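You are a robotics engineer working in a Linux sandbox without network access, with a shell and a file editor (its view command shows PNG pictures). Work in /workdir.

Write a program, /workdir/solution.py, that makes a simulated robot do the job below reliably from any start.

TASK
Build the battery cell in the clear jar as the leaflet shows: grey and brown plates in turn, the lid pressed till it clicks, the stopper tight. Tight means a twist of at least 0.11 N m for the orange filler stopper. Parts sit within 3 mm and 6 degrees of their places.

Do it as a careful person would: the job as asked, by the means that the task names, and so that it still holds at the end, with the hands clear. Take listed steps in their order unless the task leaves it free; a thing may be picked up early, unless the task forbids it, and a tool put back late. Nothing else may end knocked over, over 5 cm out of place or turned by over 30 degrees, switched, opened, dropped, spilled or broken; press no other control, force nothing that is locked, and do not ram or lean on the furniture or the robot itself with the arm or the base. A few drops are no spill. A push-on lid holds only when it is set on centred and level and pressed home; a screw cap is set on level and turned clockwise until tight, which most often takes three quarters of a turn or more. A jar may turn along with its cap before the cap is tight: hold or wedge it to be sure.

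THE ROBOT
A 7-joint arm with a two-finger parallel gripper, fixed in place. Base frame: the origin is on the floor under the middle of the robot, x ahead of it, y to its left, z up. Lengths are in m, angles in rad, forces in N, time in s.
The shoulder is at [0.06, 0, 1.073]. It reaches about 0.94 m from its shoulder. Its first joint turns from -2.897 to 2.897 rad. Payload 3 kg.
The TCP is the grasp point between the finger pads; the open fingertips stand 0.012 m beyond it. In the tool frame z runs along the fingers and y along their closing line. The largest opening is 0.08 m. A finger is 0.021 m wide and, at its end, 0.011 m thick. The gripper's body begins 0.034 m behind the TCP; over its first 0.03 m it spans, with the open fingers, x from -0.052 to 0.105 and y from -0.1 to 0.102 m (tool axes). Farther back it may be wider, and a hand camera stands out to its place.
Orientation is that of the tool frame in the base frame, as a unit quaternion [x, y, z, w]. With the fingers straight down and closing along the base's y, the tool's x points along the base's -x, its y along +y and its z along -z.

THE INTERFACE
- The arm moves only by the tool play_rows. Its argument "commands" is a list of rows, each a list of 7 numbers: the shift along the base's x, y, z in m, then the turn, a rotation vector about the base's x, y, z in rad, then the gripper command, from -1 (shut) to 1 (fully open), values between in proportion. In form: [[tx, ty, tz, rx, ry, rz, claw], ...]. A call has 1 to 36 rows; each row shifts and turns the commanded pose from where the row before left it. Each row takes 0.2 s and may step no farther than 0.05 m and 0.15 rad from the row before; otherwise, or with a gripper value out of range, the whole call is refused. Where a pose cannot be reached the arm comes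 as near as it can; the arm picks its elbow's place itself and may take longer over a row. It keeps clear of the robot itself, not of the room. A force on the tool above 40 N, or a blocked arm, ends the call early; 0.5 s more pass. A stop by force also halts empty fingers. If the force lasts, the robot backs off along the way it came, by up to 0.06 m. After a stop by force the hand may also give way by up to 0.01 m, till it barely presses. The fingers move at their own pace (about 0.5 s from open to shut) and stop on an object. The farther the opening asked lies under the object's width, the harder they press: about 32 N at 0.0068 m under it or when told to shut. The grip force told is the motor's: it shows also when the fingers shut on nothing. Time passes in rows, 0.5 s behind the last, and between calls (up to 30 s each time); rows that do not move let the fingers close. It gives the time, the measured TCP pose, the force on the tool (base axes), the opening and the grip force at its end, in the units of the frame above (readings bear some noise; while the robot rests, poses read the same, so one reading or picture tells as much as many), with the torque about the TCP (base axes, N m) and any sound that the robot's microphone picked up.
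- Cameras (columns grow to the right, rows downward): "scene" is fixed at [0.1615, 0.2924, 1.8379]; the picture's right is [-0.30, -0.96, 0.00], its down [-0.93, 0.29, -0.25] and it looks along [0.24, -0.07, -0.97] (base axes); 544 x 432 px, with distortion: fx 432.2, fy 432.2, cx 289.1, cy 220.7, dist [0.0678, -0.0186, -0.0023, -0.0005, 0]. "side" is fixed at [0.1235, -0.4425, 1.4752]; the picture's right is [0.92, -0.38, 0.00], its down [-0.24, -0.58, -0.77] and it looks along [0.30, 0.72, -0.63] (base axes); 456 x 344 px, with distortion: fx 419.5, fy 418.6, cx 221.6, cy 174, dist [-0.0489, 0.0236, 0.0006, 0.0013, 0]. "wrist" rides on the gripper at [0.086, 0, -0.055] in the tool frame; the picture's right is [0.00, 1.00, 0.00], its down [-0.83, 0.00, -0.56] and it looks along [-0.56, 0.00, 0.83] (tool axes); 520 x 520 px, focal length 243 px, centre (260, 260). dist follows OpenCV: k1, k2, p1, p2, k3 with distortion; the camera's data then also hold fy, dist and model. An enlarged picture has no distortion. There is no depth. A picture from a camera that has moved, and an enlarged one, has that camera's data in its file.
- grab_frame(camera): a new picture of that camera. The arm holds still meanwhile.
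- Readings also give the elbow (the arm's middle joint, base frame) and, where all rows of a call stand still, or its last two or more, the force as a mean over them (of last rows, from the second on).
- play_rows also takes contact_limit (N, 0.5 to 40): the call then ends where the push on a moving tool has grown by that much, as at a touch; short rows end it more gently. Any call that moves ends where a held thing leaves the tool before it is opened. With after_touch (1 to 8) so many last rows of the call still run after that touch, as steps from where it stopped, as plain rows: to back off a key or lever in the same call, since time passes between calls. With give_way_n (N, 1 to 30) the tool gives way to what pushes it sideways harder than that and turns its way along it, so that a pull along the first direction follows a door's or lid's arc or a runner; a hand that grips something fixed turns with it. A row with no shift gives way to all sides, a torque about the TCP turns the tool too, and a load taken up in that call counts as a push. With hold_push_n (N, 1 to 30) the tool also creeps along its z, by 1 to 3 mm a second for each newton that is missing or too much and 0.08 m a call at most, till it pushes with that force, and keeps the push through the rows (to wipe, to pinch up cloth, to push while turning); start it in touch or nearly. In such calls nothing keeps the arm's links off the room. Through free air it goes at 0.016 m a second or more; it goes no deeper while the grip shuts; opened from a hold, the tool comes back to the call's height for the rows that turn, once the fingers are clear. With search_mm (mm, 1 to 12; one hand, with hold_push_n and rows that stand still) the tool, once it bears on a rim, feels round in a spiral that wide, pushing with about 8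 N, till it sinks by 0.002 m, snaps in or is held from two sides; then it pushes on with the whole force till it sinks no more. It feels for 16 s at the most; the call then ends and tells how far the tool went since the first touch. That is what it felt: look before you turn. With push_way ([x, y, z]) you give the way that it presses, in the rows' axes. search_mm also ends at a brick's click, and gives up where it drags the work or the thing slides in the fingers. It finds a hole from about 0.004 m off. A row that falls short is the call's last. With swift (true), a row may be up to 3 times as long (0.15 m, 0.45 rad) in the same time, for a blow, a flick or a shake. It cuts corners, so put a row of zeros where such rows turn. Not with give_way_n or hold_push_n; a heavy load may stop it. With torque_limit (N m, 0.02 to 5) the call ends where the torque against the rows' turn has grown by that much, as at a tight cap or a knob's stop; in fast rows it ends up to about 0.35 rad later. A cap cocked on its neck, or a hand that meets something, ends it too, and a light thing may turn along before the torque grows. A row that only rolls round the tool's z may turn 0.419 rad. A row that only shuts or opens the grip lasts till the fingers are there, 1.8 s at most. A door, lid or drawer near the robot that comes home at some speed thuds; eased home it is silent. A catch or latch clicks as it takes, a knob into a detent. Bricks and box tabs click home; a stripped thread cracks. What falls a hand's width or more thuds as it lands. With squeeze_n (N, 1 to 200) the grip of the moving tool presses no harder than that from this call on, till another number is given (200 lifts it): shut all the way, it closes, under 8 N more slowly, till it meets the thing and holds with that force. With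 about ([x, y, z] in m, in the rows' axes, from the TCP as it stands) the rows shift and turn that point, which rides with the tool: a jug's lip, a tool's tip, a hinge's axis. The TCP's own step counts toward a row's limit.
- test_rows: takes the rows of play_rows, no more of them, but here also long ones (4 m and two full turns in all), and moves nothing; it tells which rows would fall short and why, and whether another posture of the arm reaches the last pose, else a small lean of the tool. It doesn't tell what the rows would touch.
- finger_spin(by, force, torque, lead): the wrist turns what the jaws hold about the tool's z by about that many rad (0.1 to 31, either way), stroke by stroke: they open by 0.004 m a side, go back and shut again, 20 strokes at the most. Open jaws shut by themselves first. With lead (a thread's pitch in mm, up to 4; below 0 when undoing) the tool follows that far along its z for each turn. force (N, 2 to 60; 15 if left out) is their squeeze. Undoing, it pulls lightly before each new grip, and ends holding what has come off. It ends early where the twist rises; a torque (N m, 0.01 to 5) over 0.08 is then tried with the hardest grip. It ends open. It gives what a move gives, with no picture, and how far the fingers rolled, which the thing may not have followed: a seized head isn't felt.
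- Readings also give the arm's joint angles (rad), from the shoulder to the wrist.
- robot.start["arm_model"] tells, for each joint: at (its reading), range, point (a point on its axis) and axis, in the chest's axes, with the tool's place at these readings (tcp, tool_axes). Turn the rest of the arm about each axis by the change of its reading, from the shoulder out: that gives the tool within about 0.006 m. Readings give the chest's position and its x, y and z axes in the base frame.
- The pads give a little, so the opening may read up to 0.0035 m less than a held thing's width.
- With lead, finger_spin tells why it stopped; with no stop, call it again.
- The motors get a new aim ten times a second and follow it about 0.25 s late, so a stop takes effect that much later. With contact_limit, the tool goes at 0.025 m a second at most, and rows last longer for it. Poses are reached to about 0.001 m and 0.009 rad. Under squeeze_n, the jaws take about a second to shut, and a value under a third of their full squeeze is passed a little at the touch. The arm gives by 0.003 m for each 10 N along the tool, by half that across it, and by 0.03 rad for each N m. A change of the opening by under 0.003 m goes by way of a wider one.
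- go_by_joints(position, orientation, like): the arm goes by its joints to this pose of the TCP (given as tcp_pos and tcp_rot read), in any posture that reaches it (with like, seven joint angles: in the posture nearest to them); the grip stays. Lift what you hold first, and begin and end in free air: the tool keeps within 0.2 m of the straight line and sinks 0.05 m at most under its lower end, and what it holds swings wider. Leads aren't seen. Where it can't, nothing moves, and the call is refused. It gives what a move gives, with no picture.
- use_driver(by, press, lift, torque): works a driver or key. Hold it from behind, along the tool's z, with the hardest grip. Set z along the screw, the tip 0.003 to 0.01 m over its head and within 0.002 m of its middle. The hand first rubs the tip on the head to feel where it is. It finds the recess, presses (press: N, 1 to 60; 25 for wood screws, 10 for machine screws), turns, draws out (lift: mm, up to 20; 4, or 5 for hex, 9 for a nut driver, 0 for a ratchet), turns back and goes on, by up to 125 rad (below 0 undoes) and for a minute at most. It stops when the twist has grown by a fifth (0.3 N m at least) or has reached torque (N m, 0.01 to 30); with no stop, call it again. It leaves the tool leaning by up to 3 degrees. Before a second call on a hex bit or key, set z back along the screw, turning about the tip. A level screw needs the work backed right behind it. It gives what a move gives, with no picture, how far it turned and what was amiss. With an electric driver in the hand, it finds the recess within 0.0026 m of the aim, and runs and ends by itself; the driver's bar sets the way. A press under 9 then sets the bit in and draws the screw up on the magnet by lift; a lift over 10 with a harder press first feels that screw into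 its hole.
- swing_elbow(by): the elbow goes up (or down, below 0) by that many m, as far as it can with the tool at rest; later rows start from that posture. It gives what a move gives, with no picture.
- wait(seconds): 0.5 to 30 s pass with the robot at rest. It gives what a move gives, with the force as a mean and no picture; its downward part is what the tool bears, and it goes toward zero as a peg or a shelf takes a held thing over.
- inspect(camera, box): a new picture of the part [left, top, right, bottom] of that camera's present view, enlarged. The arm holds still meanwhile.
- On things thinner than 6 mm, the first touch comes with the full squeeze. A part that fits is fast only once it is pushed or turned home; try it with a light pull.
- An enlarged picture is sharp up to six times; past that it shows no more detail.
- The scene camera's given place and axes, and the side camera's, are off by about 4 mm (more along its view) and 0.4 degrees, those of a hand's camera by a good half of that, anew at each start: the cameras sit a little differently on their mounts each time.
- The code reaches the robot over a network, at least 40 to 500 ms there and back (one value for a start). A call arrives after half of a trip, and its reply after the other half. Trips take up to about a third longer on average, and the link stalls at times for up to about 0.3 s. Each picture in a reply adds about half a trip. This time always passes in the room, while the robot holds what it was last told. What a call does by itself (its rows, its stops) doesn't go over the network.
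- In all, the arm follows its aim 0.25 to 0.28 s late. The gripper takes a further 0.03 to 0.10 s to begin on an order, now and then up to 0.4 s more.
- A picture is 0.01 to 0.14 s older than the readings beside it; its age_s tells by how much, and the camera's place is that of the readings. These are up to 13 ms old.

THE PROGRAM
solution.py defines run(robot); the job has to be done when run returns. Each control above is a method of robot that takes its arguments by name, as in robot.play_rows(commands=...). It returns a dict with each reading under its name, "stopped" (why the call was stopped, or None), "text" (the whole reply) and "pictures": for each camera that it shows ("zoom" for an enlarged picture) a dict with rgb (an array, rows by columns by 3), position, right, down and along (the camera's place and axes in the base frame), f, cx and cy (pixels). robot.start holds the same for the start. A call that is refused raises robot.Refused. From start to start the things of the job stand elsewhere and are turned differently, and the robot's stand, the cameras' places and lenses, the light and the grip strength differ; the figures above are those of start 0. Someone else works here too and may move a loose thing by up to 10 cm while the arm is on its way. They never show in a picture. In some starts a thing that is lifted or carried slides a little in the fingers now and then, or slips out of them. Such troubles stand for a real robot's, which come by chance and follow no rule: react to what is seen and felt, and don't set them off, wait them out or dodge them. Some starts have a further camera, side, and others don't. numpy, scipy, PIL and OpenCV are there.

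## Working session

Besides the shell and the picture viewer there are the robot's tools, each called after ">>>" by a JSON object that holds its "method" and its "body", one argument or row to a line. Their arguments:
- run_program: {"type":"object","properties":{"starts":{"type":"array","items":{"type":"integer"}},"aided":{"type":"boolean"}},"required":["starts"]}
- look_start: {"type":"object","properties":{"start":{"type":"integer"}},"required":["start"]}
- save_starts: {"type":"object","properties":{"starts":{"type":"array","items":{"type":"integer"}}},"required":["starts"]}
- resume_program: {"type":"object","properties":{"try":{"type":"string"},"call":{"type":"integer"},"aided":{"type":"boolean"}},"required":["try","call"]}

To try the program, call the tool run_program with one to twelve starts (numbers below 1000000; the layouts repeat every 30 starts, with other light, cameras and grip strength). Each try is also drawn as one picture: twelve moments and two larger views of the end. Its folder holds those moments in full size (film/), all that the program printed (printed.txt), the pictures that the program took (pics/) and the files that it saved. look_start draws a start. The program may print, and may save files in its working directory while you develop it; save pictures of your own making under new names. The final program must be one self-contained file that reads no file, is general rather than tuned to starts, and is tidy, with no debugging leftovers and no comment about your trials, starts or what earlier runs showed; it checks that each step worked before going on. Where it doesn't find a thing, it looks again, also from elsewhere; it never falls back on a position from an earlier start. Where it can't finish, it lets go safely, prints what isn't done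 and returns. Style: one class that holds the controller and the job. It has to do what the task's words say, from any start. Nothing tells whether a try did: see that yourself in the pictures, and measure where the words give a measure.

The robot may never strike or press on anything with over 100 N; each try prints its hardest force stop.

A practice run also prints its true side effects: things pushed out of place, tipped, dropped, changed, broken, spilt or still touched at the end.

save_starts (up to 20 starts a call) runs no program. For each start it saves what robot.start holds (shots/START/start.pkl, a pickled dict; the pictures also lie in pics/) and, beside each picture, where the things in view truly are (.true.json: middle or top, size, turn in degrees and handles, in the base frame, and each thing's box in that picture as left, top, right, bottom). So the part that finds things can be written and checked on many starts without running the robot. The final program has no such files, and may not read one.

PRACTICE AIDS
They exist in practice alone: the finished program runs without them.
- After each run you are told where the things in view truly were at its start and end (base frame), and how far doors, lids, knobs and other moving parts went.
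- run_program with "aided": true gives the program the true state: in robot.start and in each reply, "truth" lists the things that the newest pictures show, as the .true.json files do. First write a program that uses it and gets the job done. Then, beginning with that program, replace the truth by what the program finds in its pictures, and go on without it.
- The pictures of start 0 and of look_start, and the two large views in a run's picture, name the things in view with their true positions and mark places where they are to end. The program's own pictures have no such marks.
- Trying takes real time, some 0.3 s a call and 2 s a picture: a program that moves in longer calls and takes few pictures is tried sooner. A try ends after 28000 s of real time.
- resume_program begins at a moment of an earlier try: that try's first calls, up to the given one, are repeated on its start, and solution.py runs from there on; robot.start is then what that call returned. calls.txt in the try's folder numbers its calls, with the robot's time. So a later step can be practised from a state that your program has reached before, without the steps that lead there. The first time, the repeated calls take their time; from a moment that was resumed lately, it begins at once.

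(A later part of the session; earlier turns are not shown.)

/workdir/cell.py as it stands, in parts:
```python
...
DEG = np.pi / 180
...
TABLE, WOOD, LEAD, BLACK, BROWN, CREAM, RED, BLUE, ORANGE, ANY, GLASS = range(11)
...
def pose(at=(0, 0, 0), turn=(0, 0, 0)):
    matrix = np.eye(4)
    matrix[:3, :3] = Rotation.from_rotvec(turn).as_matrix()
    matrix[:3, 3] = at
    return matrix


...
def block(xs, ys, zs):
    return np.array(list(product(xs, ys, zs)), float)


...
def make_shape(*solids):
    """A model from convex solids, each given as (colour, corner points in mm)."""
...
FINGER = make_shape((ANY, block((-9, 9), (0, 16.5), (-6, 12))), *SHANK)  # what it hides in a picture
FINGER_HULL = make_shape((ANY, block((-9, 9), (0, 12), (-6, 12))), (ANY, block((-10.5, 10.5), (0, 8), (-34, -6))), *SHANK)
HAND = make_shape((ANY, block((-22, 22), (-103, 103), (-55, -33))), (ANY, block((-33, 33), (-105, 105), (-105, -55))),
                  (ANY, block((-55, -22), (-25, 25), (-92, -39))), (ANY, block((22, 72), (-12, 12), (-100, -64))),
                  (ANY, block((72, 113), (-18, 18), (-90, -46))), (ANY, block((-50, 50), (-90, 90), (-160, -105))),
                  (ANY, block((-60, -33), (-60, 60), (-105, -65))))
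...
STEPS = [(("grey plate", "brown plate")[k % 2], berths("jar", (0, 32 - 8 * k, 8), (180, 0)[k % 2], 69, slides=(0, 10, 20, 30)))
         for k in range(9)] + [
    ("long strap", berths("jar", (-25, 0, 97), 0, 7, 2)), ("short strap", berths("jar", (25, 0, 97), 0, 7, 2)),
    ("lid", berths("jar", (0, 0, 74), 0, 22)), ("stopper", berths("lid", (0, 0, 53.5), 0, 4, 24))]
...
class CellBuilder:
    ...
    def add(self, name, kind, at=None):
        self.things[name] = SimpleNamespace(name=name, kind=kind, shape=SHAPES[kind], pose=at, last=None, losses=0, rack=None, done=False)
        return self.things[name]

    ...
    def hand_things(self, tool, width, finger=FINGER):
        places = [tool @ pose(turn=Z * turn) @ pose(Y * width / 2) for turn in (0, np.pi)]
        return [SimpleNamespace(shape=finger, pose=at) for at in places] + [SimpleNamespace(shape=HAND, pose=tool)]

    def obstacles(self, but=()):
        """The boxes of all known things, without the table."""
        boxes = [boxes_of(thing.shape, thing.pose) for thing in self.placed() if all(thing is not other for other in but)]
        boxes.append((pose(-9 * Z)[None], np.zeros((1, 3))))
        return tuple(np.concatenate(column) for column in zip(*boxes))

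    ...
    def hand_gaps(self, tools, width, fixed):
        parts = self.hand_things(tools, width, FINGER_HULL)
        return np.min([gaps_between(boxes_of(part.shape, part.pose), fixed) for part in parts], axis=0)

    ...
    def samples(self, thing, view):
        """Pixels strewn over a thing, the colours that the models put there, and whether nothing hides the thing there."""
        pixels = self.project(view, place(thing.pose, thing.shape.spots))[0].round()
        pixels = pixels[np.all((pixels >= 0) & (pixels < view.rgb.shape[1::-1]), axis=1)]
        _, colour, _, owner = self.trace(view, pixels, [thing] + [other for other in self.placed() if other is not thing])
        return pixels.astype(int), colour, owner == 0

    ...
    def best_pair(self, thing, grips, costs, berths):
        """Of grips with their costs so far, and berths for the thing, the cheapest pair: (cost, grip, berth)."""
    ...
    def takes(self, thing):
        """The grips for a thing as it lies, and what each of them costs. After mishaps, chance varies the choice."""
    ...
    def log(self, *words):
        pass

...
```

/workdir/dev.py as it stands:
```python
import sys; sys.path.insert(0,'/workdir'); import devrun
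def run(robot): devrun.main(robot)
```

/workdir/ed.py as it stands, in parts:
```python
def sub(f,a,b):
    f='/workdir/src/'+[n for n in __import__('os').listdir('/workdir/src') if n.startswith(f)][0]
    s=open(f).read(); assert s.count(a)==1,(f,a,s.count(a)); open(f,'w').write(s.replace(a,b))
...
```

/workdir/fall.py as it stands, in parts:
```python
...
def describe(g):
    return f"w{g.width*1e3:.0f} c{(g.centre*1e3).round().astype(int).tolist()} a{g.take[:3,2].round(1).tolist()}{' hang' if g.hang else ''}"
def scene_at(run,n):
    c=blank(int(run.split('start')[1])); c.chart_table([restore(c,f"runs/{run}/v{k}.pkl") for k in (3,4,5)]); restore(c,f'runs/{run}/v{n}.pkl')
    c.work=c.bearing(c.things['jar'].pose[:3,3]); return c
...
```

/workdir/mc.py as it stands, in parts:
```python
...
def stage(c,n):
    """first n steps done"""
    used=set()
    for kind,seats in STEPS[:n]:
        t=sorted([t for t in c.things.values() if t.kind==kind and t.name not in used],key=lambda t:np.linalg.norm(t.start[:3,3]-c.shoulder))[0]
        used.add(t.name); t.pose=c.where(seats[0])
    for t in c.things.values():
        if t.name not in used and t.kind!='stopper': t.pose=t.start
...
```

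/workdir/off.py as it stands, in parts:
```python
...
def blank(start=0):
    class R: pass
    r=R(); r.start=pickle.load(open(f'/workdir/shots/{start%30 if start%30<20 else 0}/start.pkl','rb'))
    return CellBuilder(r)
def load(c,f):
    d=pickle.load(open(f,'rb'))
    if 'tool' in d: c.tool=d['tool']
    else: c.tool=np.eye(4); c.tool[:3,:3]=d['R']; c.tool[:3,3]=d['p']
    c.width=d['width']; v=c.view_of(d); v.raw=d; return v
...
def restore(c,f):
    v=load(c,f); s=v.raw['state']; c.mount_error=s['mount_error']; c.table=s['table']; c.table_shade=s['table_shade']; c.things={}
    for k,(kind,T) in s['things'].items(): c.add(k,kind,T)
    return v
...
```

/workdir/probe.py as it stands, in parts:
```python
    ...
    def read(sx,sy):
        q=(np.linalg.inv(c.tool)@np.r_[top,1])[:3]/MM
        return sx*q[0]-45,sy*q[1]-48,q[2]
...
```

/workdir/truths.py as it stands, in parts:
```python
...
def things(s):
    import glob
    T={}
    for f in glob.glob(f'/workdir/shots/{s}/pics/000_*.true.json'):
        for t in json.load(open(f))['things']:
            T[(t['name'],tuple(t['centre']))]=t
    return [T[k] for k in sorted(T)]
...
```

```bash
cd /workdir; grep -n "HAND\|hand_things\|FINGER" src/*.py | cut -c1-170; cat src/d_see.py
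```

```text
src/b_models.py:50:FINGER = make_shape((ANY, block((-9, 9), (0, 16.5), (-6, 12))), *SHANK)  # what it hides in a picture
src/b_models.py:51:FINGER_HULL = make_shape((ANY, block((-9, 9), (0, 12), (-6, 12))), (ANY, block((-10.5, 10.5), (0, 8), (-34, -6))), *SHANK)
src/b_models.py:52:HAND = make_shape((ANY, block((-22, 22), (-103, 103), (-55, -33))), (ANY, block((-33, 33), (-105, 105), (-105, -55))),
src/c_init.py:103:    def hand_things(self, tool, width, finger=FINGER):
src/c_init.py:105:        return [SimpleNamespace(shape=finger, pose=at) for at in places] + [SimpleNamespace(shape=HAND, pose=tool)]
src/c_init.py:117:        parts = self.hand_things(tools, width, FINGER_HULL)
src/d_see.py:9:                               hand=self.hand_things(self.tool, self.width), chance=None)

    # ------------------------------------------------------------------ seeing

    def view_of(self, picture):
        given = np.eye(4)
        given[:3] = np.column_stack([picture[key] for key in ("right", "down", "along", "position")])
        return SimpleNamespace(given=given, f=picture["f"], centre=np.array([picture["cx"], picture["cy"]]),
                               rgb=cv2.GaussianBlur(picture["rgb"].astype(np.float32), (0, 0), 0.7),
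                               hand=self.hand_things(self.tool, self.width), chance=None)

    def project(self, view, points):
        """Pixels and depths of points."""
        local = place(np.linalg.inv(view.given @ self.mount_error).astype(points.dtype), points)
        depth = np.maximum(local[..., 2], 1e-3)
        return local[..., :2] * (view.f / depth[..., None]) + view.centre.astype(points.dtype), depth

    def rays(self, view, pixels):
        """The camera's place, and the rays through pixels, each of depth 1."""
        camera = view.given @ self.mount_error
        return camera[:3, 3], np.column_stack([(pixels - view.centre) / view.f, np.ones(len(pixels))]) @ camera[:3, :3].T

    def trace(self, view, pixels, things, through_glass=False):
        """What the models put at these pixels: depth, colour, normal and the number of the thing."""
        eye, rays = self.rays(view, pixels)
        nearness = np.maximum(rays[:, 2] / (self.table - 2 * MM - eye[2]), 1e-3)
        colour, normal, owner = np.full(len(rays), TABLE), np.tile(Z, (len(rays), 1)), np.full(len(rays), -1)
        ways = unit(rays)
        for number, thing in enumerate(things + view.hand):
            turn, shape = thing.pose[:3, :3], thing.shape
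            towards = turn @ shape.middle + thing.pose[:3, 3] - eye
            for near in batches(np.flatnonzero(towards @ towards - (ways @ towards) ** 2 < shape.radius ** 2), 20000):
                found, face = cast(shape, (eye - thing.pose[:3, 3]) @ turn, rays[near] @ turn, through_glass)
                wins = found > nearness[near]
                near, face = near[wins], face[wins]
                nearness[near], colour[near], owner[near] = found[wins], shape.colours[face], number
                normal[near] = shape.planes[face, :3] @ turn.T
        return 1 / nearness, colour, normal, owner

    def chances(self, rgb):
        """For each pixel and colour of the palette, how well they agree, from 0 to 1."""
        logs = np.log(rgb + 4) - self.table_shade
        tint = np.stack([logs[..., 0] - logs[..., 1], logs[..., 2] - logs[..., 1], logs.mean(-1)], -1)
        trust = np.minimum(np.exp((tint[..., 2:] + 0.5) * [1.1, 1.1, 0]), 1)
        misfit = np.stack([(((tint - mean) * scale * trust) ** 2).sum(-1) for mean, scale in PALETTE], -1)
        agreement = (1 + misfit / 6) ** -4
        agreement[..., LEAD] = np.maximum(agreement[..., LEAD], 0.7 * agreement[..., BLACK])  # lead looks black in shade
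        return (agreement / np.maximum(agreement.max(-1, keepdims=True), 0.008)).astype(np.float32)

    def edge_clues(self, thing, view, reach):
        """The thing's visible edge points, each with the picture's best edges within `reach` of it."""
        things = [thing] + [other for other in self.placed() if other is not thing]
        camera = view.given @ self.mount_error
        points = place(thing.pose, thing.shape.edges[:, 0])
        along, left, right = np.moveaxis(thing.shape.edges[:, 1:] @ thing.pose[:3, :3].T, 1, 0)
        sight = unit(points - camera[:3, 3])
        faces_left, faces_right = (left * sight).sum(1) < 0, (right * sight).sum(1) < 0
        sheet = np.cross(sight, along)
        pixels, depth = self.project(view, points)
        keep = (faces_left != faces_right) | (faces_left & ((left * right).sum(1) < 0.8))
        keep &= (np.linalg.norm(sheet, axis=1) > 0.25) & (depth > 0.03)
        keep &= np.all((pixels > 5) & (pixels < np.array(view.rgb.shape[1::-1]) - 6), axis=1)
        points, pixels, depth, sheet = points[keep], pixels[keep], depth[keep], sheet[keep]
        across = unit(sheet @ camera[:3, :2])
        traced = self.trace(view, np.vstack([pixels, pixels - 2.5 * across, pixels + 2.5 * across]), things, True)
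        far, colour, normal, owner = (np.stack(np.split(values, 3)) for values in traced)
        keep = (far[0] > depth - 1.2 * MM) & np.any(owner[1:] == 0, axis=0) & np.all(owner < len(things), axis=0)
        keep &= (colour[1] != colour[2]) | ((normal[1] * normal[2]).sum(1) < 0.8)
        if keep.sum() < 6:
            return None
        points, pixels, across, colour, owner = points[keep], pixels[keep], across[keep], colour[1:, keep], owner[1:, keep]
        size = depth[keep] / view.f
        steps = np.arange(-int(reach / size.min()) - 6, int(reach / size.min()) + 7)
        line = pixels[:, None] + steps[:, None] * across[:, None]
        sideways = across[:, None, ::-1] * [1, -1]
        profile = np.mean([cv2.remap(view.rgb, (line + k * sideways).astype(np.float32), None, cv2.INTER_LINEAR,
                                     borderMode=cv2.BORDER_REPLICATE) for k in (-1.5, 0, 1.5)], axis=0)
        slope = np.linalg.norm(profile[:, 4:-2] - profile[:, 2:-4], axis=-1)
        contrast = (slope / (0.05 * profile[:, 3:-3].mean(-1) + 2.5)) ** 2
        strength = contrast / (contrast + 1)
        chance = np.pad(self.chances(profile), ((0, 0), (0, 0), (0, 1)))
        rows = np.arange(len(points))
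        for side, beside in enumerate((chance[:, :-6], chance[:, 6:])):
            mine, other = beside[rows, :, colour[side]], beside[rows, :, colour[1 - side]]
            mine[colour[side] == ANY] = 1
            expected = (owner[side] == 0) | (colour[0] == colour[1])
            strength *= 0.2 + 0.8 * np.where(expected[:, None], mine, 1 - other * (1 - mine))
        before, peak, after = slope[:, :-2], slope[:, 1:-1], slope[:, 2:]
        strength = strength[:, 1:-1] * ((peak > before) & (peak >= after))
        offset = steps[4:-4] + 0.5 * (after - before) / np.maximum(2 * peak - before - after, 1e-6)
        best = np.argsort(-strength, axis=1)[:, :4]
        way = np.column_stack([across, -((pixels - view.centre) * across).sum(1) / view.f]) @ camera[:3, :3].T
        return SimpleNamespace(points=points, way=way, offsets=offset[rows[:, None], best] * size[:, None],
                               strengths=strength[rows[:, None], best], blur=np.maximum(0.8 * size, 0.25 * MM),
                               weight=np.full(len(points), min(1.0, 60 / len(points))), camera=camera)

    def fit(self, thing, views, doubt, reach, axes=np.eye(3), calibrate=False):
        """Moves a thing's pose onto the edges in the views. `doubt` tells how far off it may be
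        (shift and turn, along `axes`). With `calibrate` the camera's mount is fitted as well.
        Returns the share of its visible edges that the pictures bear out."""
        basis = np.kron(np.eye(2), axes) * doubt
        known = np.zeros(12 if calibrate else 6)
        reaches = [max(reach / 2.2 ** k, 1.2 * MM) for k in range(int(np.log(max(reach / MM, 1)) / 0.79) + 2)]
        for reach in reaches:
            clues = [clue for clue in (self.edge_clues(thing, view, reach) for view in views) if clue]
            if not clues:
                return 0.0
            middle = place(thing.pose, thing.shape.middle[None])
            slopes = []
            for clue in clues:
                slope = [np.hstack([clue.way, np.cross(clue.points - middle, clue.way)]) @ basis]
                if calibrate:
                    lever = np.cross(clue.points - clue.camera[:3, 3], clue.way)
                    slope.append(-np.hstack([clue.way @ clue.camera[:3, :3], lever @ clue.camera[:3, :3]]) * MOUNT_SPREAD)
                slopes.append(np.hstack(slope))
            offsets, strengths, blur, weight = (np.concatenate([getattr(clue, key) for clue in clues])
                                                for key in ("offsets", "strengths", "blur", "weight"))
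            step, support = self.best_step(np.vstack(slopes), offsets, strengths, blur, weight, known, reach)
            known += step
            thing.pose = nudged(thing.pose, basis @ step[:6], thing.shape.middle)
            if calibrate:
                self.mount_error = self.mount_error @ pose(*np.split(step[6:] * MOUNT_SPREAD, 2))
        return support

    def best_step(self, slopes, offsets, strengths, blur, weight, known, reach):
        """The step, in units of its spread, that brings most edge points onto edges of the picture."""
        def agreement(steps, tolerance):
            miss = (offsets - (steps @ slopes.T)[..., None]) / np.maximum(blur, tolerance)[:, None]
            return strengths * np.exp(-0.5 * np.minimum(miss ** 2, 40))

        step = np.zeros(len(known))
        stiffness = slopes.T @ (slopes * weight[:, None])
        scatter = np.linalg.cholesky(np.linalg.inv(stiffness / weight.sum() * len(step) / reach ** 2 * 3 + np.eye(len(step))))
        for scale in (1, 0.5, 0.25) if reach > 1.5 * MM else ():
            tries = step + np.vstack([0 * step, self.random.normal(size=(250, len(step))) @ scatter.T * scale])
            merit = agreement(tries, reach * scale / 4).max(-1) @ weight - 0.25 * ((known + tries) ** 2).sum(1)
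            step = tries[merit.argmax()]
        for tolerance in np.geomspace(reach / 5, reach / 10, 6):
            share = agreement(step, 1.5 * np.maximum(blur, tolerance))
            share *= (weight / np.maximum(blur, tolerance) ** 2 / (share.sum(1) + 0.15))[:, None]
            step = np.linalg.solve(slopes.T @ (slopes * share.sum(1)[:, None]) + np.eye(len(step)),
                                   slopes.T @ (share * offsets).sum(1) - known)
        return step, agreement(step, 2 * blur).max(1) @ weight / weight.sum()

    def evidence(self, view, known):
        """Maps of how much better each colour explains the picture than the known things do, and of their depth."""
        stride = 1 if view.f < 400 else 3
        if view.chance is None:
            view.chance = self.chances(view.rgb[::stride, ::stride]).astype(np.float16)
        chance = view.chance.astype(np.float32)
        rows, columns = np.indices(chance.shape[:2], np.int16)
        pixels = np.column_stack([columns.ravel(), rows.ravel()]) * stride
        depth, colour, _, owner = (values.reshape(*rows.shape, -1)[..., 0] for values in self.trace(view, pixels, known))
        glassy = colour == GLASS
        depth[glassy], colour[glassy] = self.trace(view, pixels[glassy.ravel()], known, True)[:2]
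        expected = np.take_along_axis(chance, np.minimum(colour, ORANGE)[..., None], -1)
        expected[glassy] = np.maximum(expected[glassy], chance[glassy, CREAM, None])  # glass looks milky
        gain = np.maximum(chance - np.maximum(expected, 0.3), -0.45)
        blended = cv2.morphologyEx(np.uint8(owner < 0), cv2.MORPH_GRADIENT, np.ones((5, 5))) > 0
        gain[blended, LEAD] = np.minimum(gain[blended, LEAD], 0)  # any outline against the table looks grey
        printed = [number for number, thing in enumerate(known) if thing.kind == "leaflet"]
        gain[(colour == ANY) & ~glassy | np.isin(owner, printed)] = 0
        bare = cv2.morphologyEx(np.uint8(chance[..., TABLE] > 0.8), cv2.MORPH_OPEN, np.ones((7, 7)))
        table = np.zeros_like(bare)
        if bare.any():
            cv2.fillConvexPoly(table, cv2.convexHull(cv2.findNonZero(bare)), 1)
        beyond = ((table == 0) & (owner < 0))[..., None] & (np.arange(len(PALETTE)) != CREAM)
        gain[beyond] = np.minimum(gain[beyond], 0)
        return SimpleNamespace(view=view, stride=stride, gain=np.pad(gain.astype(np.float16), ((1, 1), (1, 1), (0, 0))),
                               depth=np.pad(depth.astype(np.float32), 1), pixels=pixels, counts=np.pad((gain != 0).any(-1), 1))

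    def colour_score(self, shape, poses, maps, every=1, by_pixels=False):
        """For each pose: the evidence that the shape gathers there, and the most it could."""
        spots, colours = shape.spots[::every], shape.spot_colours[::every]
        gathered, most = np.zeros((2, len(poses)))
        for chunk in batches(np.arange(len(poses)), 1000):
            points = place(poses[chunk].astype(np.float32), spots)
            for seen in maps:
                sight = np.einsum("nij,ni->nj", poses[chunk, :3, :3], seen.view.given[:3, 3] - poses[chunk, :3, 3])
                area = shape.spot_areas[:, ::every][((sight - shape.middle) @ SIGHTS.T).argmax(1)]
                pixels, depth = self.project(seen.view, points)
                column, row = (np.clip(pixels[..., k] / seen.stride + 1.5, 0, seen.depth.shape[1 - k] - 1).astype(int)
                               for k in (0, 1))
                area = area / (depth ** 2 if by_pixels else 1) * (depth < seen.depth[row, column] + 0.012)
                gathered[chunk] += (area * seen.gain[row, column, colours]).sum(1)
                most[chunk] += (area * seen.counts[row, column]).sum(1) * 0.7
        return gathered, most + 1e-9

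    def guesses(self, shape, maps, rests, count):
        """Poses that put some spot of the shape on a pixel of its colour. Without `rests`, in any posture."""
        poses = np.tile(np.eye(4), (count, 1, 1))
        if rests is None:
            poses[:, :3, :3] = Rotation.random(count, random_state=self.random).as_matrix()
        else:
            yaw = Rotation.from_rotvec(self.random.uniform(-np.pi, np.pi, (count, 1)) * Z)
            poses[:, :3, :3] = (yaw * Rotation.from_rotvec(self.random.choice(np.array(rests, float), count))).as_matrix()
        poses[:, 2, 3] = self.table - lowest(shape, poses)
        if rests is None:
            poses[:, 2, 3] += self.random.choice([0, 0, 0, 0.01, 0.026, 0.026, 0.026, 0.05, 0.09, 0.11, 0.135], count)
        spot = self.random.integers(len(shape.spots), size=count)
        points = place(poses, shape.spots[spot, None])[:, 0]
        source = self.random.integers(len(maps), size=count)
        for (number, seen), colour in product(enumerate(maps), np.unique(shape.spot_colours)):
            which = np.flatnonzero((source == number) & (shape.spot_colours[spot] == colour))
            weights = np.maximum(cv2.blur(seen.gain[1:-1, 1:-1, colour].astype(float), (5, 5)), 0).ravel() ** 2 + 1e-12
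            eye, rays = self.rays(seen.view, seen.pixels[self.random.choice(len(weights), len(which), p=weights / weights.sum())])
            reach = (points[which, 2] - eye[2]) / np.minimum(rays[:, 2], -0.05)
            poses[which, :2, 3] = (eye + rays * reach[:, None] - points[which])[:, :2]
        return poses

    def supported(self, shape, poses):
        """For each pose, whether the shape is low enough to rest on the table or on a thing beside it."""
        frames, halves = self.obstacles([thing for thing in self.placed() if thing.kind == "leaflet"])
        tops = frames[:, 2, 3] + (np.abs(frames[:, 2, :3]) * halves).sum(1)
        beside = cdist(place(poses, shape.middle[None])[:, 0, :2], frames[:, :2, 3]) < shape.radius + halves.max(1)
        return lowest(shape, poses) < np.where(beside, tops, self.table).max(1) + 5 * MM

    def hunt(self, shape, maps, rests, near=None):
        """The likeliest few poses of a shape by colour, if given within (point, radius) `near`."""
        poses = self.guesses(shape, maps, rests, 12000 if rests else 80000)
        poses = poses[self.supported(shape, poses)]
        if near is not None:
            poses = poses[np.linalg.norm(place(poses, shape.middle[None])[:, 0, :2] - near[0][:2], axis=1) < near[1]]
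        if len(poses) == 0:
            return []
        scores = self.colour_score(shape, poses, maps, 4, not rests)[0]
        freedom = np.array([1, 1, 0, 0, 0, 1]) if rests else np.ones(6)
        for keep, scale in zip((240, 240, 160, 120, 80, 60, 50, 50, 40, 40), np.geomspace(0.25, 0.025, 10)):
            poses = poses[fittest(place(poses, shape.middle[None])[:, 0], scores, shape.radius * 0.7, keep)]
            steps = self.random.normal(size=(len(poses), 14 if rests else 30, 6)) * freedom * scale
            steps *= self.random.uniform(0.3, 1.2, steps.shape[:2] + (1,)) * np.repeat([shape.radius * 0.7, 1], 3)
            steps[:, 0] = 0
            steps[:, 1] = [0, 0, 0, 0, 0, np.pi]
            tries = nudged(np.repeat(poses, steps.shape[1], 0), steps.reshape(-1, 6), shape.middle)
            tries[:, 2, 3] += np.maximum(self.table - lowest(shape, tries), 0)
            merit = self.colour_score(shape, tries, maps, 2 if keep > 100 else 1, not rests)[0]
            merit = (merit * self.supported(shape, tries)).reshape(steps.shape[:2])
            poses, scores = tries[merit.argmax(1) + np.arange(len(poses)) * steps.shape[1]], merit.max(1)
        corners, best = place(poses, shape.corners), []
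        for k in np.argsort(-scores):
            nearby = np.linalg.norm((corners - corners[k]).mean(1), axis=1) < shape.radius
            if (scores[k] > max(0.75 * scores[nearby].max(), 0.3 * scores.max(), 0)
                    and all(np.abs(corners[k] - corners[other]).max() > shape.radius / 4 for other in best)):
                best.append(k)
        best = np.array(best, int)
        return list(poses[best[fittest(corners[best].mean(1), scores[best], shape.radius, 6 if rests else 8)]])
```

```bash
cd /workdir; cat src/e_find.py; cat ed.py build.py
```

```text
    # ------------------------------------------------------------------ finding things

    def look(self, thing=None, margin=0.015):
        """A picture from the wrist camera, enlarged round a thing if one is given."""
        if thing is not None:
            self.wrist.given = self.tool @ self.mount
            pixels, depth = self.project(self.wrist, place(thing.pose, thing.shape.corners))
            size = self.wrist.rgb.shape[0]
            half = min(max(np.ptp(pixels, axis=0).max() / 2 + margin * self.wrist.f / depth.mean(), 44), size / 2)
            centre = np.clip((pixels.min(0) + pixels.max(0)) / 2, half, size - half)
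            box = [int(edge) for edge in (*(centre - half), *(centre + half))]
            view = self.view_of(self.robot.inspect(camera="wrist", box=box)["pictures"]["zoom"])
        else:
            view = self.view_of(self.robot.grab_frame(camera="wrist")["pictures"]["wrist"])
        self.tool = view.given @ np.linalg.inv(self.mount)
        return view

    def bearing(self, point):
        return np.arctan2(*(point - self.shoulder)[1::-1])

    def face(self, point, distance, heading, lean=0.0):
        """Takes the camera to look at a point, as nearly as it can from this distance, heading and lean."""
        changes = np.array(list(product(range(-90, 91, 15), range(-45, 16, 15), (0, 0.03, 0.07, 0.12))))
        changes = changes[np.argsort((changes / [40, 20, 0.04]) ** 2 @ np.ones(3))]
        tools = np.array([pose(turn=Z * (heading + turn * DEG)) @ pose(turn=Y * (lean + tip * DEG)) @ DOWN for turn, tip, _ in changes])
        cameras = tools @ self.mount
        tools[:, :3, 3] = point - cameras[:, :3, 3] - cameras[:, :3, 2] * (distance + changes[:, 2:])
        for some in np.array_split(tools, 8):
            joints, reachable = self.inverse(some)
            for tool in some[reachable & (self.gaps(some, joints) > 0.03)][:3]:
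                if self.route(tool, 0.025):
                    return self.travel(tool, 0.01)
        raise RuntimeError("there is no place to look from")

    def learn_table_shade(self, view):
        """Colours are judged against the table's: it is the bluest large surface in sight."""
        logs = np.log(view.rgb[:330].reshape(-1, 3) + 4)
        blueness = logs[:, 2] - logs[:, 1]
        blue = blueness > np.quantile(blueness, 0.9) - 0.025
        self.table_shade = np.median(logs[blue], axis=0)

    def work_bearing(self):
        """The direction in which the wooden fixtures stand, from the scene camera."""
        view = self.view_of(self.robot.start["pictures"]["scene"])
        self.learn_table_shade(view)
        view.hand = []
        seen = self.evidence(view, [])
        wood = cv2.erode(np.uint8(seen.gain[1:-1, 1:-1, WOOD] > 0.5), np.ones((2, 2))).ravel() > 0
        if wood.sum() < 20:
            return self.work
        eye, rays = self.rays(view, seen.pixels[wood])
        return self.bearing(np.mean(eye + rays * (self.table - eye[2]) / rays[:, 2:], axis=0))

    def overview(self, turns, radius=0.42):
        """Wide pictures of the table from high up, at these bearings from the middle of the work."""
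        views = []
        for bearing in self.work + np.array(turns):
            above = self.shoulder + [radius * np.cos(bearing), radius * np.sin(bearing), 0.07]
            self.travel(pose(above, Z * bearing) @ DOWN, 0.01)
            views.append(self.look())
        return views

    def samples(self, thing, view):
        """Pixels strewn over a thing, the colours that the models put there, and whether nothing hides the thing there."""
        pixels = self.project(view, place(thing.pose, thing.shape.spots))[0].round()
        pixels = pixels[np.all((pixels >= 0) & (pixels < view.rgb.shape[1::-1]), axis=1)]
        _, colour, _, owner = self.trace(view, pixels, [thing] + [other for other in self.placed() if other is not thing])
        return pixels.astype(int), colour, owner == 0

    def plausible(self, thing, views):
        """Whether a fair part of the thing shows in some view, and it is neither in the table,
        nor in another part's place, nor behind the leaflet."""
        if thing.kind in GRIPS and lowest(thing.shape, thing.pose) < self.table - 6 * MM:
            return False
        for other in self.placed():
            x, y, _ = place(np.linalg.inv(other.pose), self.middle(thing)[None])[0]
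            if other.kind == "leaflet" and other is not thing and y > 0 and abs(x) < other.shape.corners[:, 0].max() + 0.03:
                return False
            if other.kind in GRIPS and other is not thing and np.linalg.norm(self.middle(other) - self.middle(thing)) < 6 * MM:
                return False
        return max(self.samples(thing, view)[2].sum() for view in views) > 0.25 * len(thing.shape.spots)

    def judge(self, thing, views):
        """The share of the thing's pixels that have the colour they should have; 0 if red and blue are swapped."""
        agreement, marks = [[0]], [[0]]
        for view in views:
            pixels, colour, shown = self.samples(thing, view)
            (column, row), colour = pixels[shown & (colour < ANY)].T, colour[shown & (colour < ANY)]
            chance = self.chances(view.rgb[row, column])
            chance[:, CREAM] = np.maximum(chance[:, CREAM], 0.7 * chance[:, BROWN])  # cream looks brown in shade
            agreement.append(chance[np.arange(len(row)), colour])
            marks += [(chance[:, own] - chance[:, other])[colour == own] for own, other in ((RED, BLUE), (BLUE, RED))]
        return np.concatenate(agreement).mean() * (np.concatenate(marks).mean() > -0.1)

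    def find(self, thing, views, rests, near=None, hints=()):
        """Gives the thing the pose that suits the views best, of those hunted and those hinted at.
        Returns its merit, 0 if none will do."""
        thing.pose = None
        maps = [self.evidence(view, self.placed()) for view in views]
        found, slack = [], max(thing.shape.radius / 12, 5 * MM)
        for thing.pose in [*hints, *self.hunt(thing.shape, maps, rests, near)]:
            support = self.fit(thing, views, spread(slack / MM, 0.5, 0.01, 5) if rests else spread(5, 5, 8, 8), 1.2 * slack)
            (gathered,), (most,) = self.colour_score(thing.shape, thing.pose[None], maps, by_pixels=not rests)
            share = self.judge(thing, views)
            self.log("  cand", thing.name, self.middle(thing) * 1000, round(gathered / most, 2), round(support, 2), round(share, 2), self.plausible(thing, views))
            gathered = max(gathered, most * (support * share - 0.25))  # clear edges make up for doubtful colours
            if gathered > 0.15 * most and support > 0.38 and share > 0.3 and self.plausible(thing, views):
                found.append(SimpleNamespace(pose=thing.pose, middle=self.middle(thing), gathered=gathered,
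                                             merit=(gathered / most + 2 * support) / 3))
        for entry in found:
            nearby = [other.gathered for other in found if np.linalg.norm(other.middle - entry.middle) < thing.shape.radius]
            entry.merit *= (entry.gathered / max(nearby)) ** 0.35 * (entry.gathered / max(other.gathered for other in found)) ** 0.15
        best = max(found, key=lambda entry: entry.merit, default=SimpleNamespace(pose=None, merit=0))
        self.log("find", thing.name, rests is None, np.sort([e.merit * 100 for e in found])[::-1], best.merit and best.middle * 1000)
        thing.pose = best.pose
        return best.merit

    def must_find(self, thing, views):
        """Finds a fixture, if need be with further pictures from elsewhere."""
        for turns, radius in (((), 0), ((-0.3, 0.3), 0.55), ((-1, 0, 1), 0.42)):
            views += self.overview(turns, radius)
            if self.find(thing, views, RESTS[thing.kind]):
                return
        raise RuntimeError(f"the {thing.name} is not to be seen")

    def survey(self):
        """Finds everything on the table, and measures the jar and the camera's mount closely."""
        self.things = {}
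        self.work = self.work_bearing()
        views = self.overview((-0.5, 0, 0.5))
        all_views = views + self.overview((0.4, 0, -0.4), 0.62)
        self.learn_table_shade(views[1])
        self.find(self.add("leaflet", "leaflet"), all_views, RESTS["leaflet"])
        racks = [self.add(kind, kind) for kind in ("brown rack", "grey rack")]
        for rack in racks:
            rack.shape = self.loaded_shape(rack, self.slots(rack))
            self.must_find(rack, views)
        self.must_find(self.add("base", "base"), views)
        self.measure_jar()
        for rack in racks:
            self.stock(rack)
        loose = [self.add(kind, kind) for kind in ("lid", "stopper", "rest", "long strap", "short strap")]
        for thing in loose * 2:  # each is easier to tell once the others are known
            self.find(thing, all_views, RESTS[thing.kind], hints=[] if thing.pose is None else [thing.pose])
        self.chart_table(all_views)
        stopper = self.things["stopper"]
        if 0 < self.from_jar(stopper) < 0.135:
            self.study(stopper)
        for thing in self.things.values():
            if thing.pose is None and thing.kind in GRIPS:
                self.search(thing, [])
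        return True

    def chart_table(self, views):
        """Notes points of the table within reach, how far each is from the edge, and how far it is bare round each."""
        ticks = np.arange(-1.2, 1.2, 0.01)
        grid = np.stack(np.meshgrid(ticks, ticks, [self.table]), -1)[:, :, 0]
        bare = np.zeros(grid.shape[:2], np.uint8)
        for view in views:
            column, row = np.moveaxis(self.project(view, grid)[0].clip(-1, len(view.rgb)).astype(int) + 1, -1, 0)
            bare |= np.pad(self.chances(view.rgb)[..., TABLE], 1)[row, column] > 0.8
        bare = 0.01 * cv2.distanceTransform(bare, cv2.DIST_L2, 3)
        edges = ConvexHull(grid[bare > 0.025, :2]).equations
        grid, bare = grid[::2, ::2], bare[::2, ::2]
        from_edge = 0.02 - (grid[..., :2] @ edges[:, :2].T + edges[:, 2]).max(-1)
        useful = (from_edge > 0.03) & (np.linalg.norm((grid - self.shoulder)[..., :2], axis=-1) < 0.8)
        self.chart = grid[useful], from_edge[useful], bare[useful]

    def measure_jar(self):
        base = self.things["base"]
        jar = self.add("jar", "jar", base.pose @ pose(12 * MM * Z))
        target = self.middle(jar) + 0.02 * Z
        sides = [jar.pose @ pose(turn=Z * quarter * np.pi / 2) for quarter in range(4)]
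        facing = max((np.arctan2(side[1, 1], side[0, 1]) for side in sides), key=lambda a: np.cos(a - self.bearing(target)))
        views = []
        for stations in (((-70, 0), (0, -25), (0, 25), (70, 0)), ((130, 0), (180, 0))):
            for turn, lean in stations:
                self.face(target, 0.17, facing + turn * DEG, lean * DEG)
                views.append(self.look(jar))
            gathered, most = self.colour_score(jar.shape, np.array(sides), [self.evidence(view, []) for view in views])
            jar.pose = sides[gathered.argmax()]
            self.log("labels", gathered / most)
            if (gathered / most)[gathered.argmax()] > 0.1:
                break
        base.pose = jar.pose @ pose(-12 * MM * Z)
        self.fit(base, views, spread(5, 3, 0.01, 2), 10 * MM, calibrate=True)
        jar.pose = base.pose @ pose(12 * MM * Z)
        support = self.fit(jar, views, spread(1.5, 2, 0.02, 1), 2.5 * MM, calibrate=True)
        self.log("jar", support, difference(np.eye(4), self.mount_error) / spread(1, 1, 1, 1))
        if support < 0.4:
            raise RuntimeError("the jar can't be measured")
        self.jar_home = jar.pose
        base.pose = jar.pose @ pose(-12 * MM * Z)
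        for thing in self.placed():
            if thing is not jar and thing is not base:
                thing.pose = shifted(thing.pose, Z * (base.pose[2, 3] - self.table))
        self.table = base.pose[2, 3]
        self.work = self.bearing(target)

    def slots(self, rack):
        """The poses of plates in a rack, in its frame."""
        count = round(np.ptp(SHAPES[rack.kind].corners[:, 1]) / 0.04)
        return [pose([0, 0.04 * (k - (count - 1) / 2), 0.006]) for k in range(count)]

    def loaded_shape(self, rack, plates):
        """A rack together with plates at these poses in it."""
        solids = SHAPES[rack.kind.replace("rack", "plate")].solids
        return make_shape(*SHAPES[rack.kind].solids,
                          *[(colour, place(at, corners * MM) / MM) for at in plates for colour, corners in solids])

    def stock(self, rack):
        """Looks closely at a rack and enters its plates."""
        middle = self.middle(rack)
        heading = min((np.arctan2(*(rack.pose[1::-1, 1] * side)) for side in (1, -1)), key=lambda a: -np.cos(a - self.bearing(middle)))
        self.face(middle, 0.28, heading)
        close = [self.look(rack)]
        flips = np.array([rack.pose, rack.pose @ pose(turn=Z * np.pi)])
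        supports = []
        for k in (0, 1):
            rack.pose = flips[k]
            supports.append(self.fit(rack, close, spread(5, 0.5, 0.05, 2), 8 * MM) + self.judge(rack, close))
            flips[k] = rack.pose
        self.log("stock", rack.name, supports)
        rack.pose, rack.shape = flips[np.argmax(supports)], SHAPES[rack.kind]
        kind = rack.kind.replace("rack", "plate")
        for number, slot in enumerate(self.slots(rack), 1):
            plate = self.add(f"{kind} {number}", kind, rack.pose @ slot)
            plate.rack, plate.slot = rack, slot

    def confirm(self, thing, doubt, reach, earlier=()):
        """Takes a picture of a thing where it should be and refines its pose, also by `earlier` views.
        Returns the view, or None if the thing isn't there."""
        before, view = thing.pose, self.look(thing)
        support = self.fit(thing, [view], doubt, reach)
        share = self.judge(thing, [view])
        self.log("confirm", thing.name, round(support, 2), round(share, 2), difference(before, thing.pose) / spread(1, 1, 1, 1))
        if support < 0.35 or share < 0.4:
            thing.pose = before
            return None
        if earlier:
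            self.fit(thing, [view, *earlier], doubt, 2 * MM)
        self.refit(self.things["jar"], view)
        return view

    def refit(self, thing, view):
        """Follows a thing that may have shifted a little, as the jar does in its base."""
        last = thing.pose
        if thing.kind == "jar":
            thing.pose = self.jar_home
        clues = self.edge_clues(thing, view, 2 * MM)
        if not clues or len(clues.points) < 60 or self.fit(thing, [view], spread(0.6, 0.05, 0.01, 0.5), 2 * MM) < 0.45:
            thing.pose = last

    def views_round(self, point, distance, thing=None):
        """Pictures of a place from three sides."""
        views = []
        for turn in (-55, 0, 55):
            self.face(point, distance, self.bearing(point) + turn * DEG)
            views.append(self.look(thing, 0.04))
        return views

    def vacant(self, thing, slots, room):
        """Those of the slots that have no other plate within `room`."""
        taken = np.array([self.middle(other) for other in self.placed() if "plate" in other.kind and other is not thing] + [-Z])
        return [slot for slot in slots if np.linalg.norm(taken - place(self.where(slot), CENTRE_OF_PLATE), axis=1).min() > room]

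    def free_slots(self, thing):
        """The berths that a plate's rack has free."""
        if "plate" not in thing.kind:
            return []
        rack = self.things[thing.kind.replace("plate", "rack")]
        return self.vacant(thing, [berth for slot in self.slots(rack) for berth in berths(rack.name, slot[:3, 3] / MM, 0, 20, 2)], 0.02)

    def recognise(self, plate, views):
        """Whether a plate stands in a slot. Little of its colour shows there, so this goes by its edges."""
        found = []
        for slot in self.free_slots(plate) + self.vacant(plate, JAR_SLOTS, 4 * MM):
            plate.pose = self.where(slot)
            found.append((self.fit(plate, views, spread(0.8, 0.5, 1, 0.8), 2.5 * MM) * self.judge(plate, views), plate.pose))
        clarity, plate.pose = max(found, key=lambda entry: entry[0])
        self.log("recognise", plate.name, np.sort([f[0] * 100 for f in found])[:-4:-1], self.middle(plate) * 1000)
        return clarity > 0.52

    def locate(self, thing, views, near, hints=()):
        """Finds a thing however it lies; the postures in which it can rest on the table are favoured."""
        if "plate" in thing.kind and self.recognise(thing, views):
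            return True
        found = [(self.find(thing, views, None, near, hints), thing.pose)]
        found += [(self.find(thing, views, [rest], near) * 1.04, thing.pose) for rest in RESTS[thing.kind]]
        thing.pose = max(found, key=lambda entry: entry[0])[1]
        return thing.pose is not None

    def study(self, thing):
        """Looks at a thing closely to tell how it lies. The lid is so nearly square that it is tried both ways."""
        middle = self.middle(thing)
        hints = [thing.pose @ pose(turn=Z * turn * DEG) for turn in ((0, 90) if thing.kind == "lid" else (0,))]
        return self.locate(thing, self.views_round(middle, 0.22, thing), (middle, 0.06), hints)

    def follow_rack(self, rack):
        """Finds a rack anew with the plates that stand in it. True if it has been moved."""
        plates, before = [thing for thing in self.things.values() if thing.rack is rack], rack.pose
        views = self.views_round(self.middle(rack), 0.38)
        for plate in plates:
            plate.pose = None
        rack.shape = self.loaded_shape(rack, [plate.slot for plate in plates])
        if not self.find(rack, views, RESTS[rack.kind], (before[:3, 3], 0.15), [before]):
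            rack.pose = before
        if rack.pose[:3, 0] @ before[:3, 0] < 0:
            rack.pose = rack.pose @ pose(turn=Z * np.pi)
        rack.shape = SHAPES[rack.kind]
        for plate in plates:
            plate.pose = rack.pose @ plate.slot
        return np.abs(place(rack.pose, rack.shape.corners) - place(before, rack.shape.corners)).max() > 4 * MM

    def search(self, thing, seats):
        """Finds a thing that is not where it was: first round its last place, then all over the table."""
        self.set_opening(max(self.opening, 0.03))
        if thing.rack and self.follow_rack(thing.rack):
            return
        thing.rack = thing.pose = None
        if thing.last is not None:
            hints = [at for at in map(self.where, seats[:2]) if np.linalg.norm((at[:3, 3] - thing.last)[:2]) < 0.06]
            views = self.views_round(np.r_[thing.last[:2], self.table + 0.04], 0.33)
            if self.locate(thing, views, (thing.last, 0.2), hints) and self.study(thing):
                return
        for turns, radius in (((-0.6, 0, 0.6), 0.42), ((0.45, 0, -0.45), 0.62), ((-1.1, 0, 1.1), 0.5)):
            if self.locate(thing, self.overview(turns, radius), None) and self.study(thing):
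                return
        raise RuntimeError(f"the {thing.name} is not to be seen")
def sub(f,a,b):
    f='/workdir/src/'+[n for n in __import__('os').listdir('/workdir/src') if n.startswith(f)][0]
    s=open(f).read(); assert s.count(a)==1,(f,a,s.count(a)); open(f,'w').write(s.replace(a,b))
def method(f,name,new):
    """replace a whole method"""
    import re
    f='/workdir/src/'+[n for n in __import__('os').listdir('/workdir/src') if n.startswith(f)][0]
    s=open(f).read(); m=re.search(r'    def %s\(.*?(?=\n    def |\n    # ---|\n\ndef |\Z)'%name,s,re.S); assert m,name
    open(f,'w').write(s[:m.start()]+new.strip('\n')+('\n' if new.strip() else '')+s[m.end()+(0 if new.strip() else 1):])
import atexit,os
atexit.register(lambda: os.system('cd /workdir; cat src/[a-z]_*.py > cell.py; python3 -m py_compile cell.py'))
"""src -> final.py (standalone, no logging)"""
import glob,re
s=''.join(open(f).read() for f in sorted(glob.glob('/workdir/src/[a-z]_*.py')))
s=s.replace('    def log(self, *words):\n        pass\n\n','')
s=''.join(l for l in s.splitlines(True) if not l.lstrip().startswith('self.log('))
s=s.replace('        self.force = np.array(reply.get("mean force") or reply["force"])\n','')
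assert 'self.log' not in s and 'self.force' not in s
compile(s,'final','exec'); open('/workdir/final.py','w').write(s); print(len(s.splitlines()),'lines, longest',max(map(len,s.splitlines())))
```

```bash
cd /workdir; cp -r src /tmp/src_050; cat > /tmp/e.py <<'E'
from ed import *
s=open('/workdir/src/b_models.py').read()
i=s.index('FINGER = make_shape'); j=s.index('\n# Tint')
new='''# A finger and the hand's body: as they hide things in a picture, and as they have to keep clear of things.
SHANK = (ANY, block((-10.5, 10.5), (4, 19), (-13, -6))), (ANY, block((-11, 11), (8, 26), (-34, -13)))
OUTLINES = make_shape((ANY, block((-9, 9), (0, 16.5), (-6, 12))), *SHANK), make_shape((ANY, block((-22, 22), (-103, 103), (-55, -33))))
HULLS = (make_shape((ANY, block((-9, 9), (0, 12), (-6, 12))), (ANY, block((-10.5, 10.5), (0, 8), (-34, -6))), *SHANK),
         make_shape(*[(ANY, block((-x, x), (-y, y), (-105, z)))
                      for x, y, z in ((31, 101, -33), (41, 76, -36), (49, 76, -44), (55, 72, -56), (44, 98, -50), (25, 110, -54))],
                    (ANY, block((-52, 0), (-25, 25), (-60, -40))), (ANY, block((0, 72), (-12, 12), (-100, -56))),
                    (ANY, block((72, 113), (-18, 18), (-90, -46))), (ANY, block((-50, 50), (-90, 90), (-160, -105)))))
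'''
i=s.index('SHANK = ')
open('/workdir/src/b_models.py','w').write(s[:i]+new+s[j:])
sub('c','''    def hand_things(self, tool, width, finger=FINGER):
''','''    def hand_things(self, tool, width, finger, body):
''')
sub('c','shape=HAND, pose=tool','shape=body, pose=tool')
sub('c','self.hand_things(tools, width, FINGER_HULL)','self.hand_things(tools, width, *HULLS)')
sub('d','self.hand_things(self.tool, self.width)','self.hand_things(self.tool, self.width, *OUTLINES)')
E
python3 - < /tmp/e.py
cat > /tmp/t.py <<'E'
from fall import *
import cell,time
NEW=cell.HULLS
OLD=(NEW[0],make_shape((ANY, block((-22, 22), (-103, 103), (-55, -33))), (ANY, block((-33, 33), (-105, 105), (-105, -55))),
                  (ANY, block((-55, -22), (-25, 25), (-92, -39))), (ANY, block((22, 72), (-12, 12), (-100, -64))),
                  (ANY, block((72, 113), (-18, 18), (-90, -46))), (ANY, block((-50, 50), (-90, 90), (-160, -105))),
                  (ANY, block((-60, -33), (-60, 60), (-105, -65)))))
runs={}
for f in sorted(glob.glob('runs/0[34][0-9]_start*/log.txt')):
    r=f.split('/')[1]
    if os.path.exists(f'runs/{r}/v30.pkl') and 'INJECT' not in open(f).read() and 'built' in open(f).read(): runs[int(r.split('start')[1])%30]=r
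print(sorted(runs.items()))
pickle.dump(runs,open('/tmp/runs.pkl','wb'))
E
python3 - < /tmp/t.py; du -sh runs; df -h . | tail -1
```

```text
[(0, '034_start150'), (1, '034_start121'), (2, '034_start122'), (3, '035_start153'), (4, '043_start214'), (5, '043_start215'), (6, '043_start216'), (7, '043_start217'), (8, '043_start218'), (9, '043_start219'), (10, '035_start130'), (11, '035_start131'), (12, '035_start162'), (13, '043_start223'), (14, '043_start224'), (15, '043_start225'), (16, '035_start136'), (17, '043_start227'), (18, '043_start228'), (19, '043_start229'), (22, '046_start82')]
20G	runs
/dev/vda        252G   21G   61G  26% /
```

```bash
cd /workdir; cat > /tmp/t.py <<'E'
from fall import *
import cell,time
NEW=cell.HULLS
OLD=(NEW[0],make_shape((ANY, block((-22, 22), (-103, 103), (-55, -33))), (ANY, block((-33, 33), (-105, 105), (-105, -55))),
                  (ANY, block((-55, -22), (-25, 25), (-92, -39))), (ANY, block((22, 72), (-12, 12), (-100, -64))),
                  (ANY, block((72, 113), (-18, 18), (-90, -46))), (ANY, block((-50, 50), (-90, 90), (-160, -105))),
                  (ANY, block((-60, -33), (-60, 60), (-105, -65)))))
runs=pickle.load(open('/tmp/runs.pkl','rb'))
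for lay,run in sorted(runs.items()):
    out=[];seen=set();tt=[0,0]
    for l in open(f'runs/{run}/log.txt'):
        m=re.match(r'\[(\d+)\|\d+\] plan (\w+ plate \d|\w+ strap|lid|stopper) ',l)
        if not m or not os.path.exists(f'runs/{run}/v{int(m[1])+1}.pkl'): continue
        st=pickle.load(open(f'runs/{run}/v{int(m[1])+1}.pkl','rb'))['state']
        if st['held'] or st['things'][m[2]][1] is None: continue
        if 'plate' in m[2] and len(seen)>=2 and len(seen)<8: seen.add(m[2]); continue
        step=len(seen) if 'plate' in m[2] else None
        seen.add(m[2])
        c=blank(lay); restore(c,f'runs/{run}/v{int(m[1])+1}.pkl'); t=c.things[m[2]]
        seats=STEPS[min(step,8)][1] if step is not None else dict(STEPS)[t.kind]
        r=[]
        for k,H in enumerate((OLD,NEW)):
            t0=time.time(); cell.HULLS=H; g,co=c.takes(t); b=c.best_pair(t,g,co,seats); r.append((co.min(),b[0],b[1])); tt[k]+=time.time()-t0
        gap=c.hand_gaps((t.pose@r[0][2].take)[None],0.02,c.obstacles([t]))[0]*1e3 if r[0][2] else np.nan
        if abs(r[0][1]-r[1][1])>.3 or not np.isfinite(r[1][1]): out.append(f"{m[2]} take {r[0][0]:.1f}>{r[1][0]:.1f} all {r[0][1]:.1f}>{r[1][1]:.1f} oldgap {gap:.0f}")
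    print(lay,np.round(tt),'; '.join(out),flush=True)
E
time python3 - < /tmp/t.py
```

```text
0 [2. 2.] stopper take 3.2>3.2 all inf>inf oldgap nan
1 [2. 3.] 
2 [3. 3.] lid take 0.0>0.0 all 1.9>2.3 oldgap 3
3 [1. 2.] stopper take 0.9>0.8 all 2.6>2.0 oldgap 9
4 [2. 2.] stopper take 3.0>2.3 all 5.0>3.5 oldgap 7
5 [3. 3.] 
6 [3. 3.] 
7 [4. 4.] 
8 [3. 3.] 
9 [2. 2.] 
10 [1. 1.] 
11 [2. 2.] long strap take 0.7>0.2 all 1.5>1.0 oldgap 14
12 [2. 2.] 
13 [3. 3.] 
14 [2. 2.] 
15 [1. 2.] 
16 [3. 4.] stopper take 6.1>5.9 all 7.6>8.0 oldgap -2
17 [2. 2.] 
18 [2. 2.] 
19 [1. 1.] 
22 [2. 2.] stopper take 4.5>4.5 all inf>inf oldgap nan; stopper take 2.2>2.2 all 10.9>10.5 oldgap 50
real	1m37.498s
user	1m59.427s
sys	0m1.411s
```

```bash
cd /workdir; cat > /tmp/t.py <<'E'
from mc import *
import cell
runs=pickle.load(open('/tmp/runs.pkl','rb'))
for run in ('046_start52','046_start82'):
    n=next(int(m[1])+1 for l in open(f'runs/{run}/log.txt') for m in [re.match(r'\[(\d+)\|\d+\] plan ',l)] if m)
    c=scene_at(run,n); t=c.things['stopper']
    for o in c.things.values(): o.start=o.pose
    print(run,(np.linalg.inv(c.things['base'].pose)@t.pose)[:3,3]*1e3,t.pose[2,:3])
    for k in (0,4,9,11,12):
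        stage(c,k); g,co=c.takes(t); j=co.argmin(); print('  ',k,np.isfinite(co).sum(),round(co[j],1),describe(g[j]),round(g[j].twist/DEG))
res=[]
for run,c,t,xy,lying in samples([runs[k] for k in (0,3,4,5,7,8,9,13,14,15,17,18,19)],15):
    r=[]
    for k in (0,12):
        stage(c,k); r.append(c.takes(t)[1].min())
    res.append(r)
    if not np.isfinite(min(r)): print(run,(xy*1e3).round(),lying,flush=True)
res=np.array(res); print(len(res),np.isinf(res).sum(0),np.isinf(res).all(1).sum(),(res.min(1)>10).sum())
E
time python3 - < /tmp/t.py
```

```text
046_start52 [-92.27  24.03  -0.54] [ 0. -0.  1.]
   0 0 inf w29 c[0, 0, 18] a[0.0, -0.8, 0.6] 0
   4 0 inf w29 c[0, 0, 18] a[0.0, -0.8, 0.6] 0
   9 6 7.5 w29 c[0, 0, 18] a[-0.1, 0.5, -0.9] 0
   11 3 8.0 w29 c[0, 0, 18] a[-0.1, 0.6, -0.8] 0
   12 4 8.4 w29 c[0, 0, 18] a[0.4, 0.4, -0.9] 0
046_start82 [-91.89  24.26  -0.57] [-0.  0.  1.]
   0 0 inf w29 c[0, 0, 18] a[0.0, -0.8, 0.6] 0
   4 0 inf w29 c[0, 0, 18] a[0.0, -0.8, 0.6] 0
   9 5 7.5 w29 c[0, 0, 18] a[-0.6, -0.1, -0.8] 0
   11 4 8.0 w29 c[0, 0, 18] a[-0.6, 0.0, -0.8] 0
   12 4 8.1 w29 c[0, 0, 18] a[-0.3, 0.3, -0.9] 0
043_start215 [112. -19.] True
043_start217 [-96.  36.] False
043_start218 [93. 47.] True
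043_start223 [-104.   36.] True
043_start227 [-93. -36.] True
195 [32  7] 5 6
real	1m28.131s
user	1m25.845s
sys	0m2.399s
```

```bash
cd /workdir; cat src/[a-z]_*.py > cell.py; python3 build.py; cp dev.py solution.py
```

```text
1650 lines, longest 138
```

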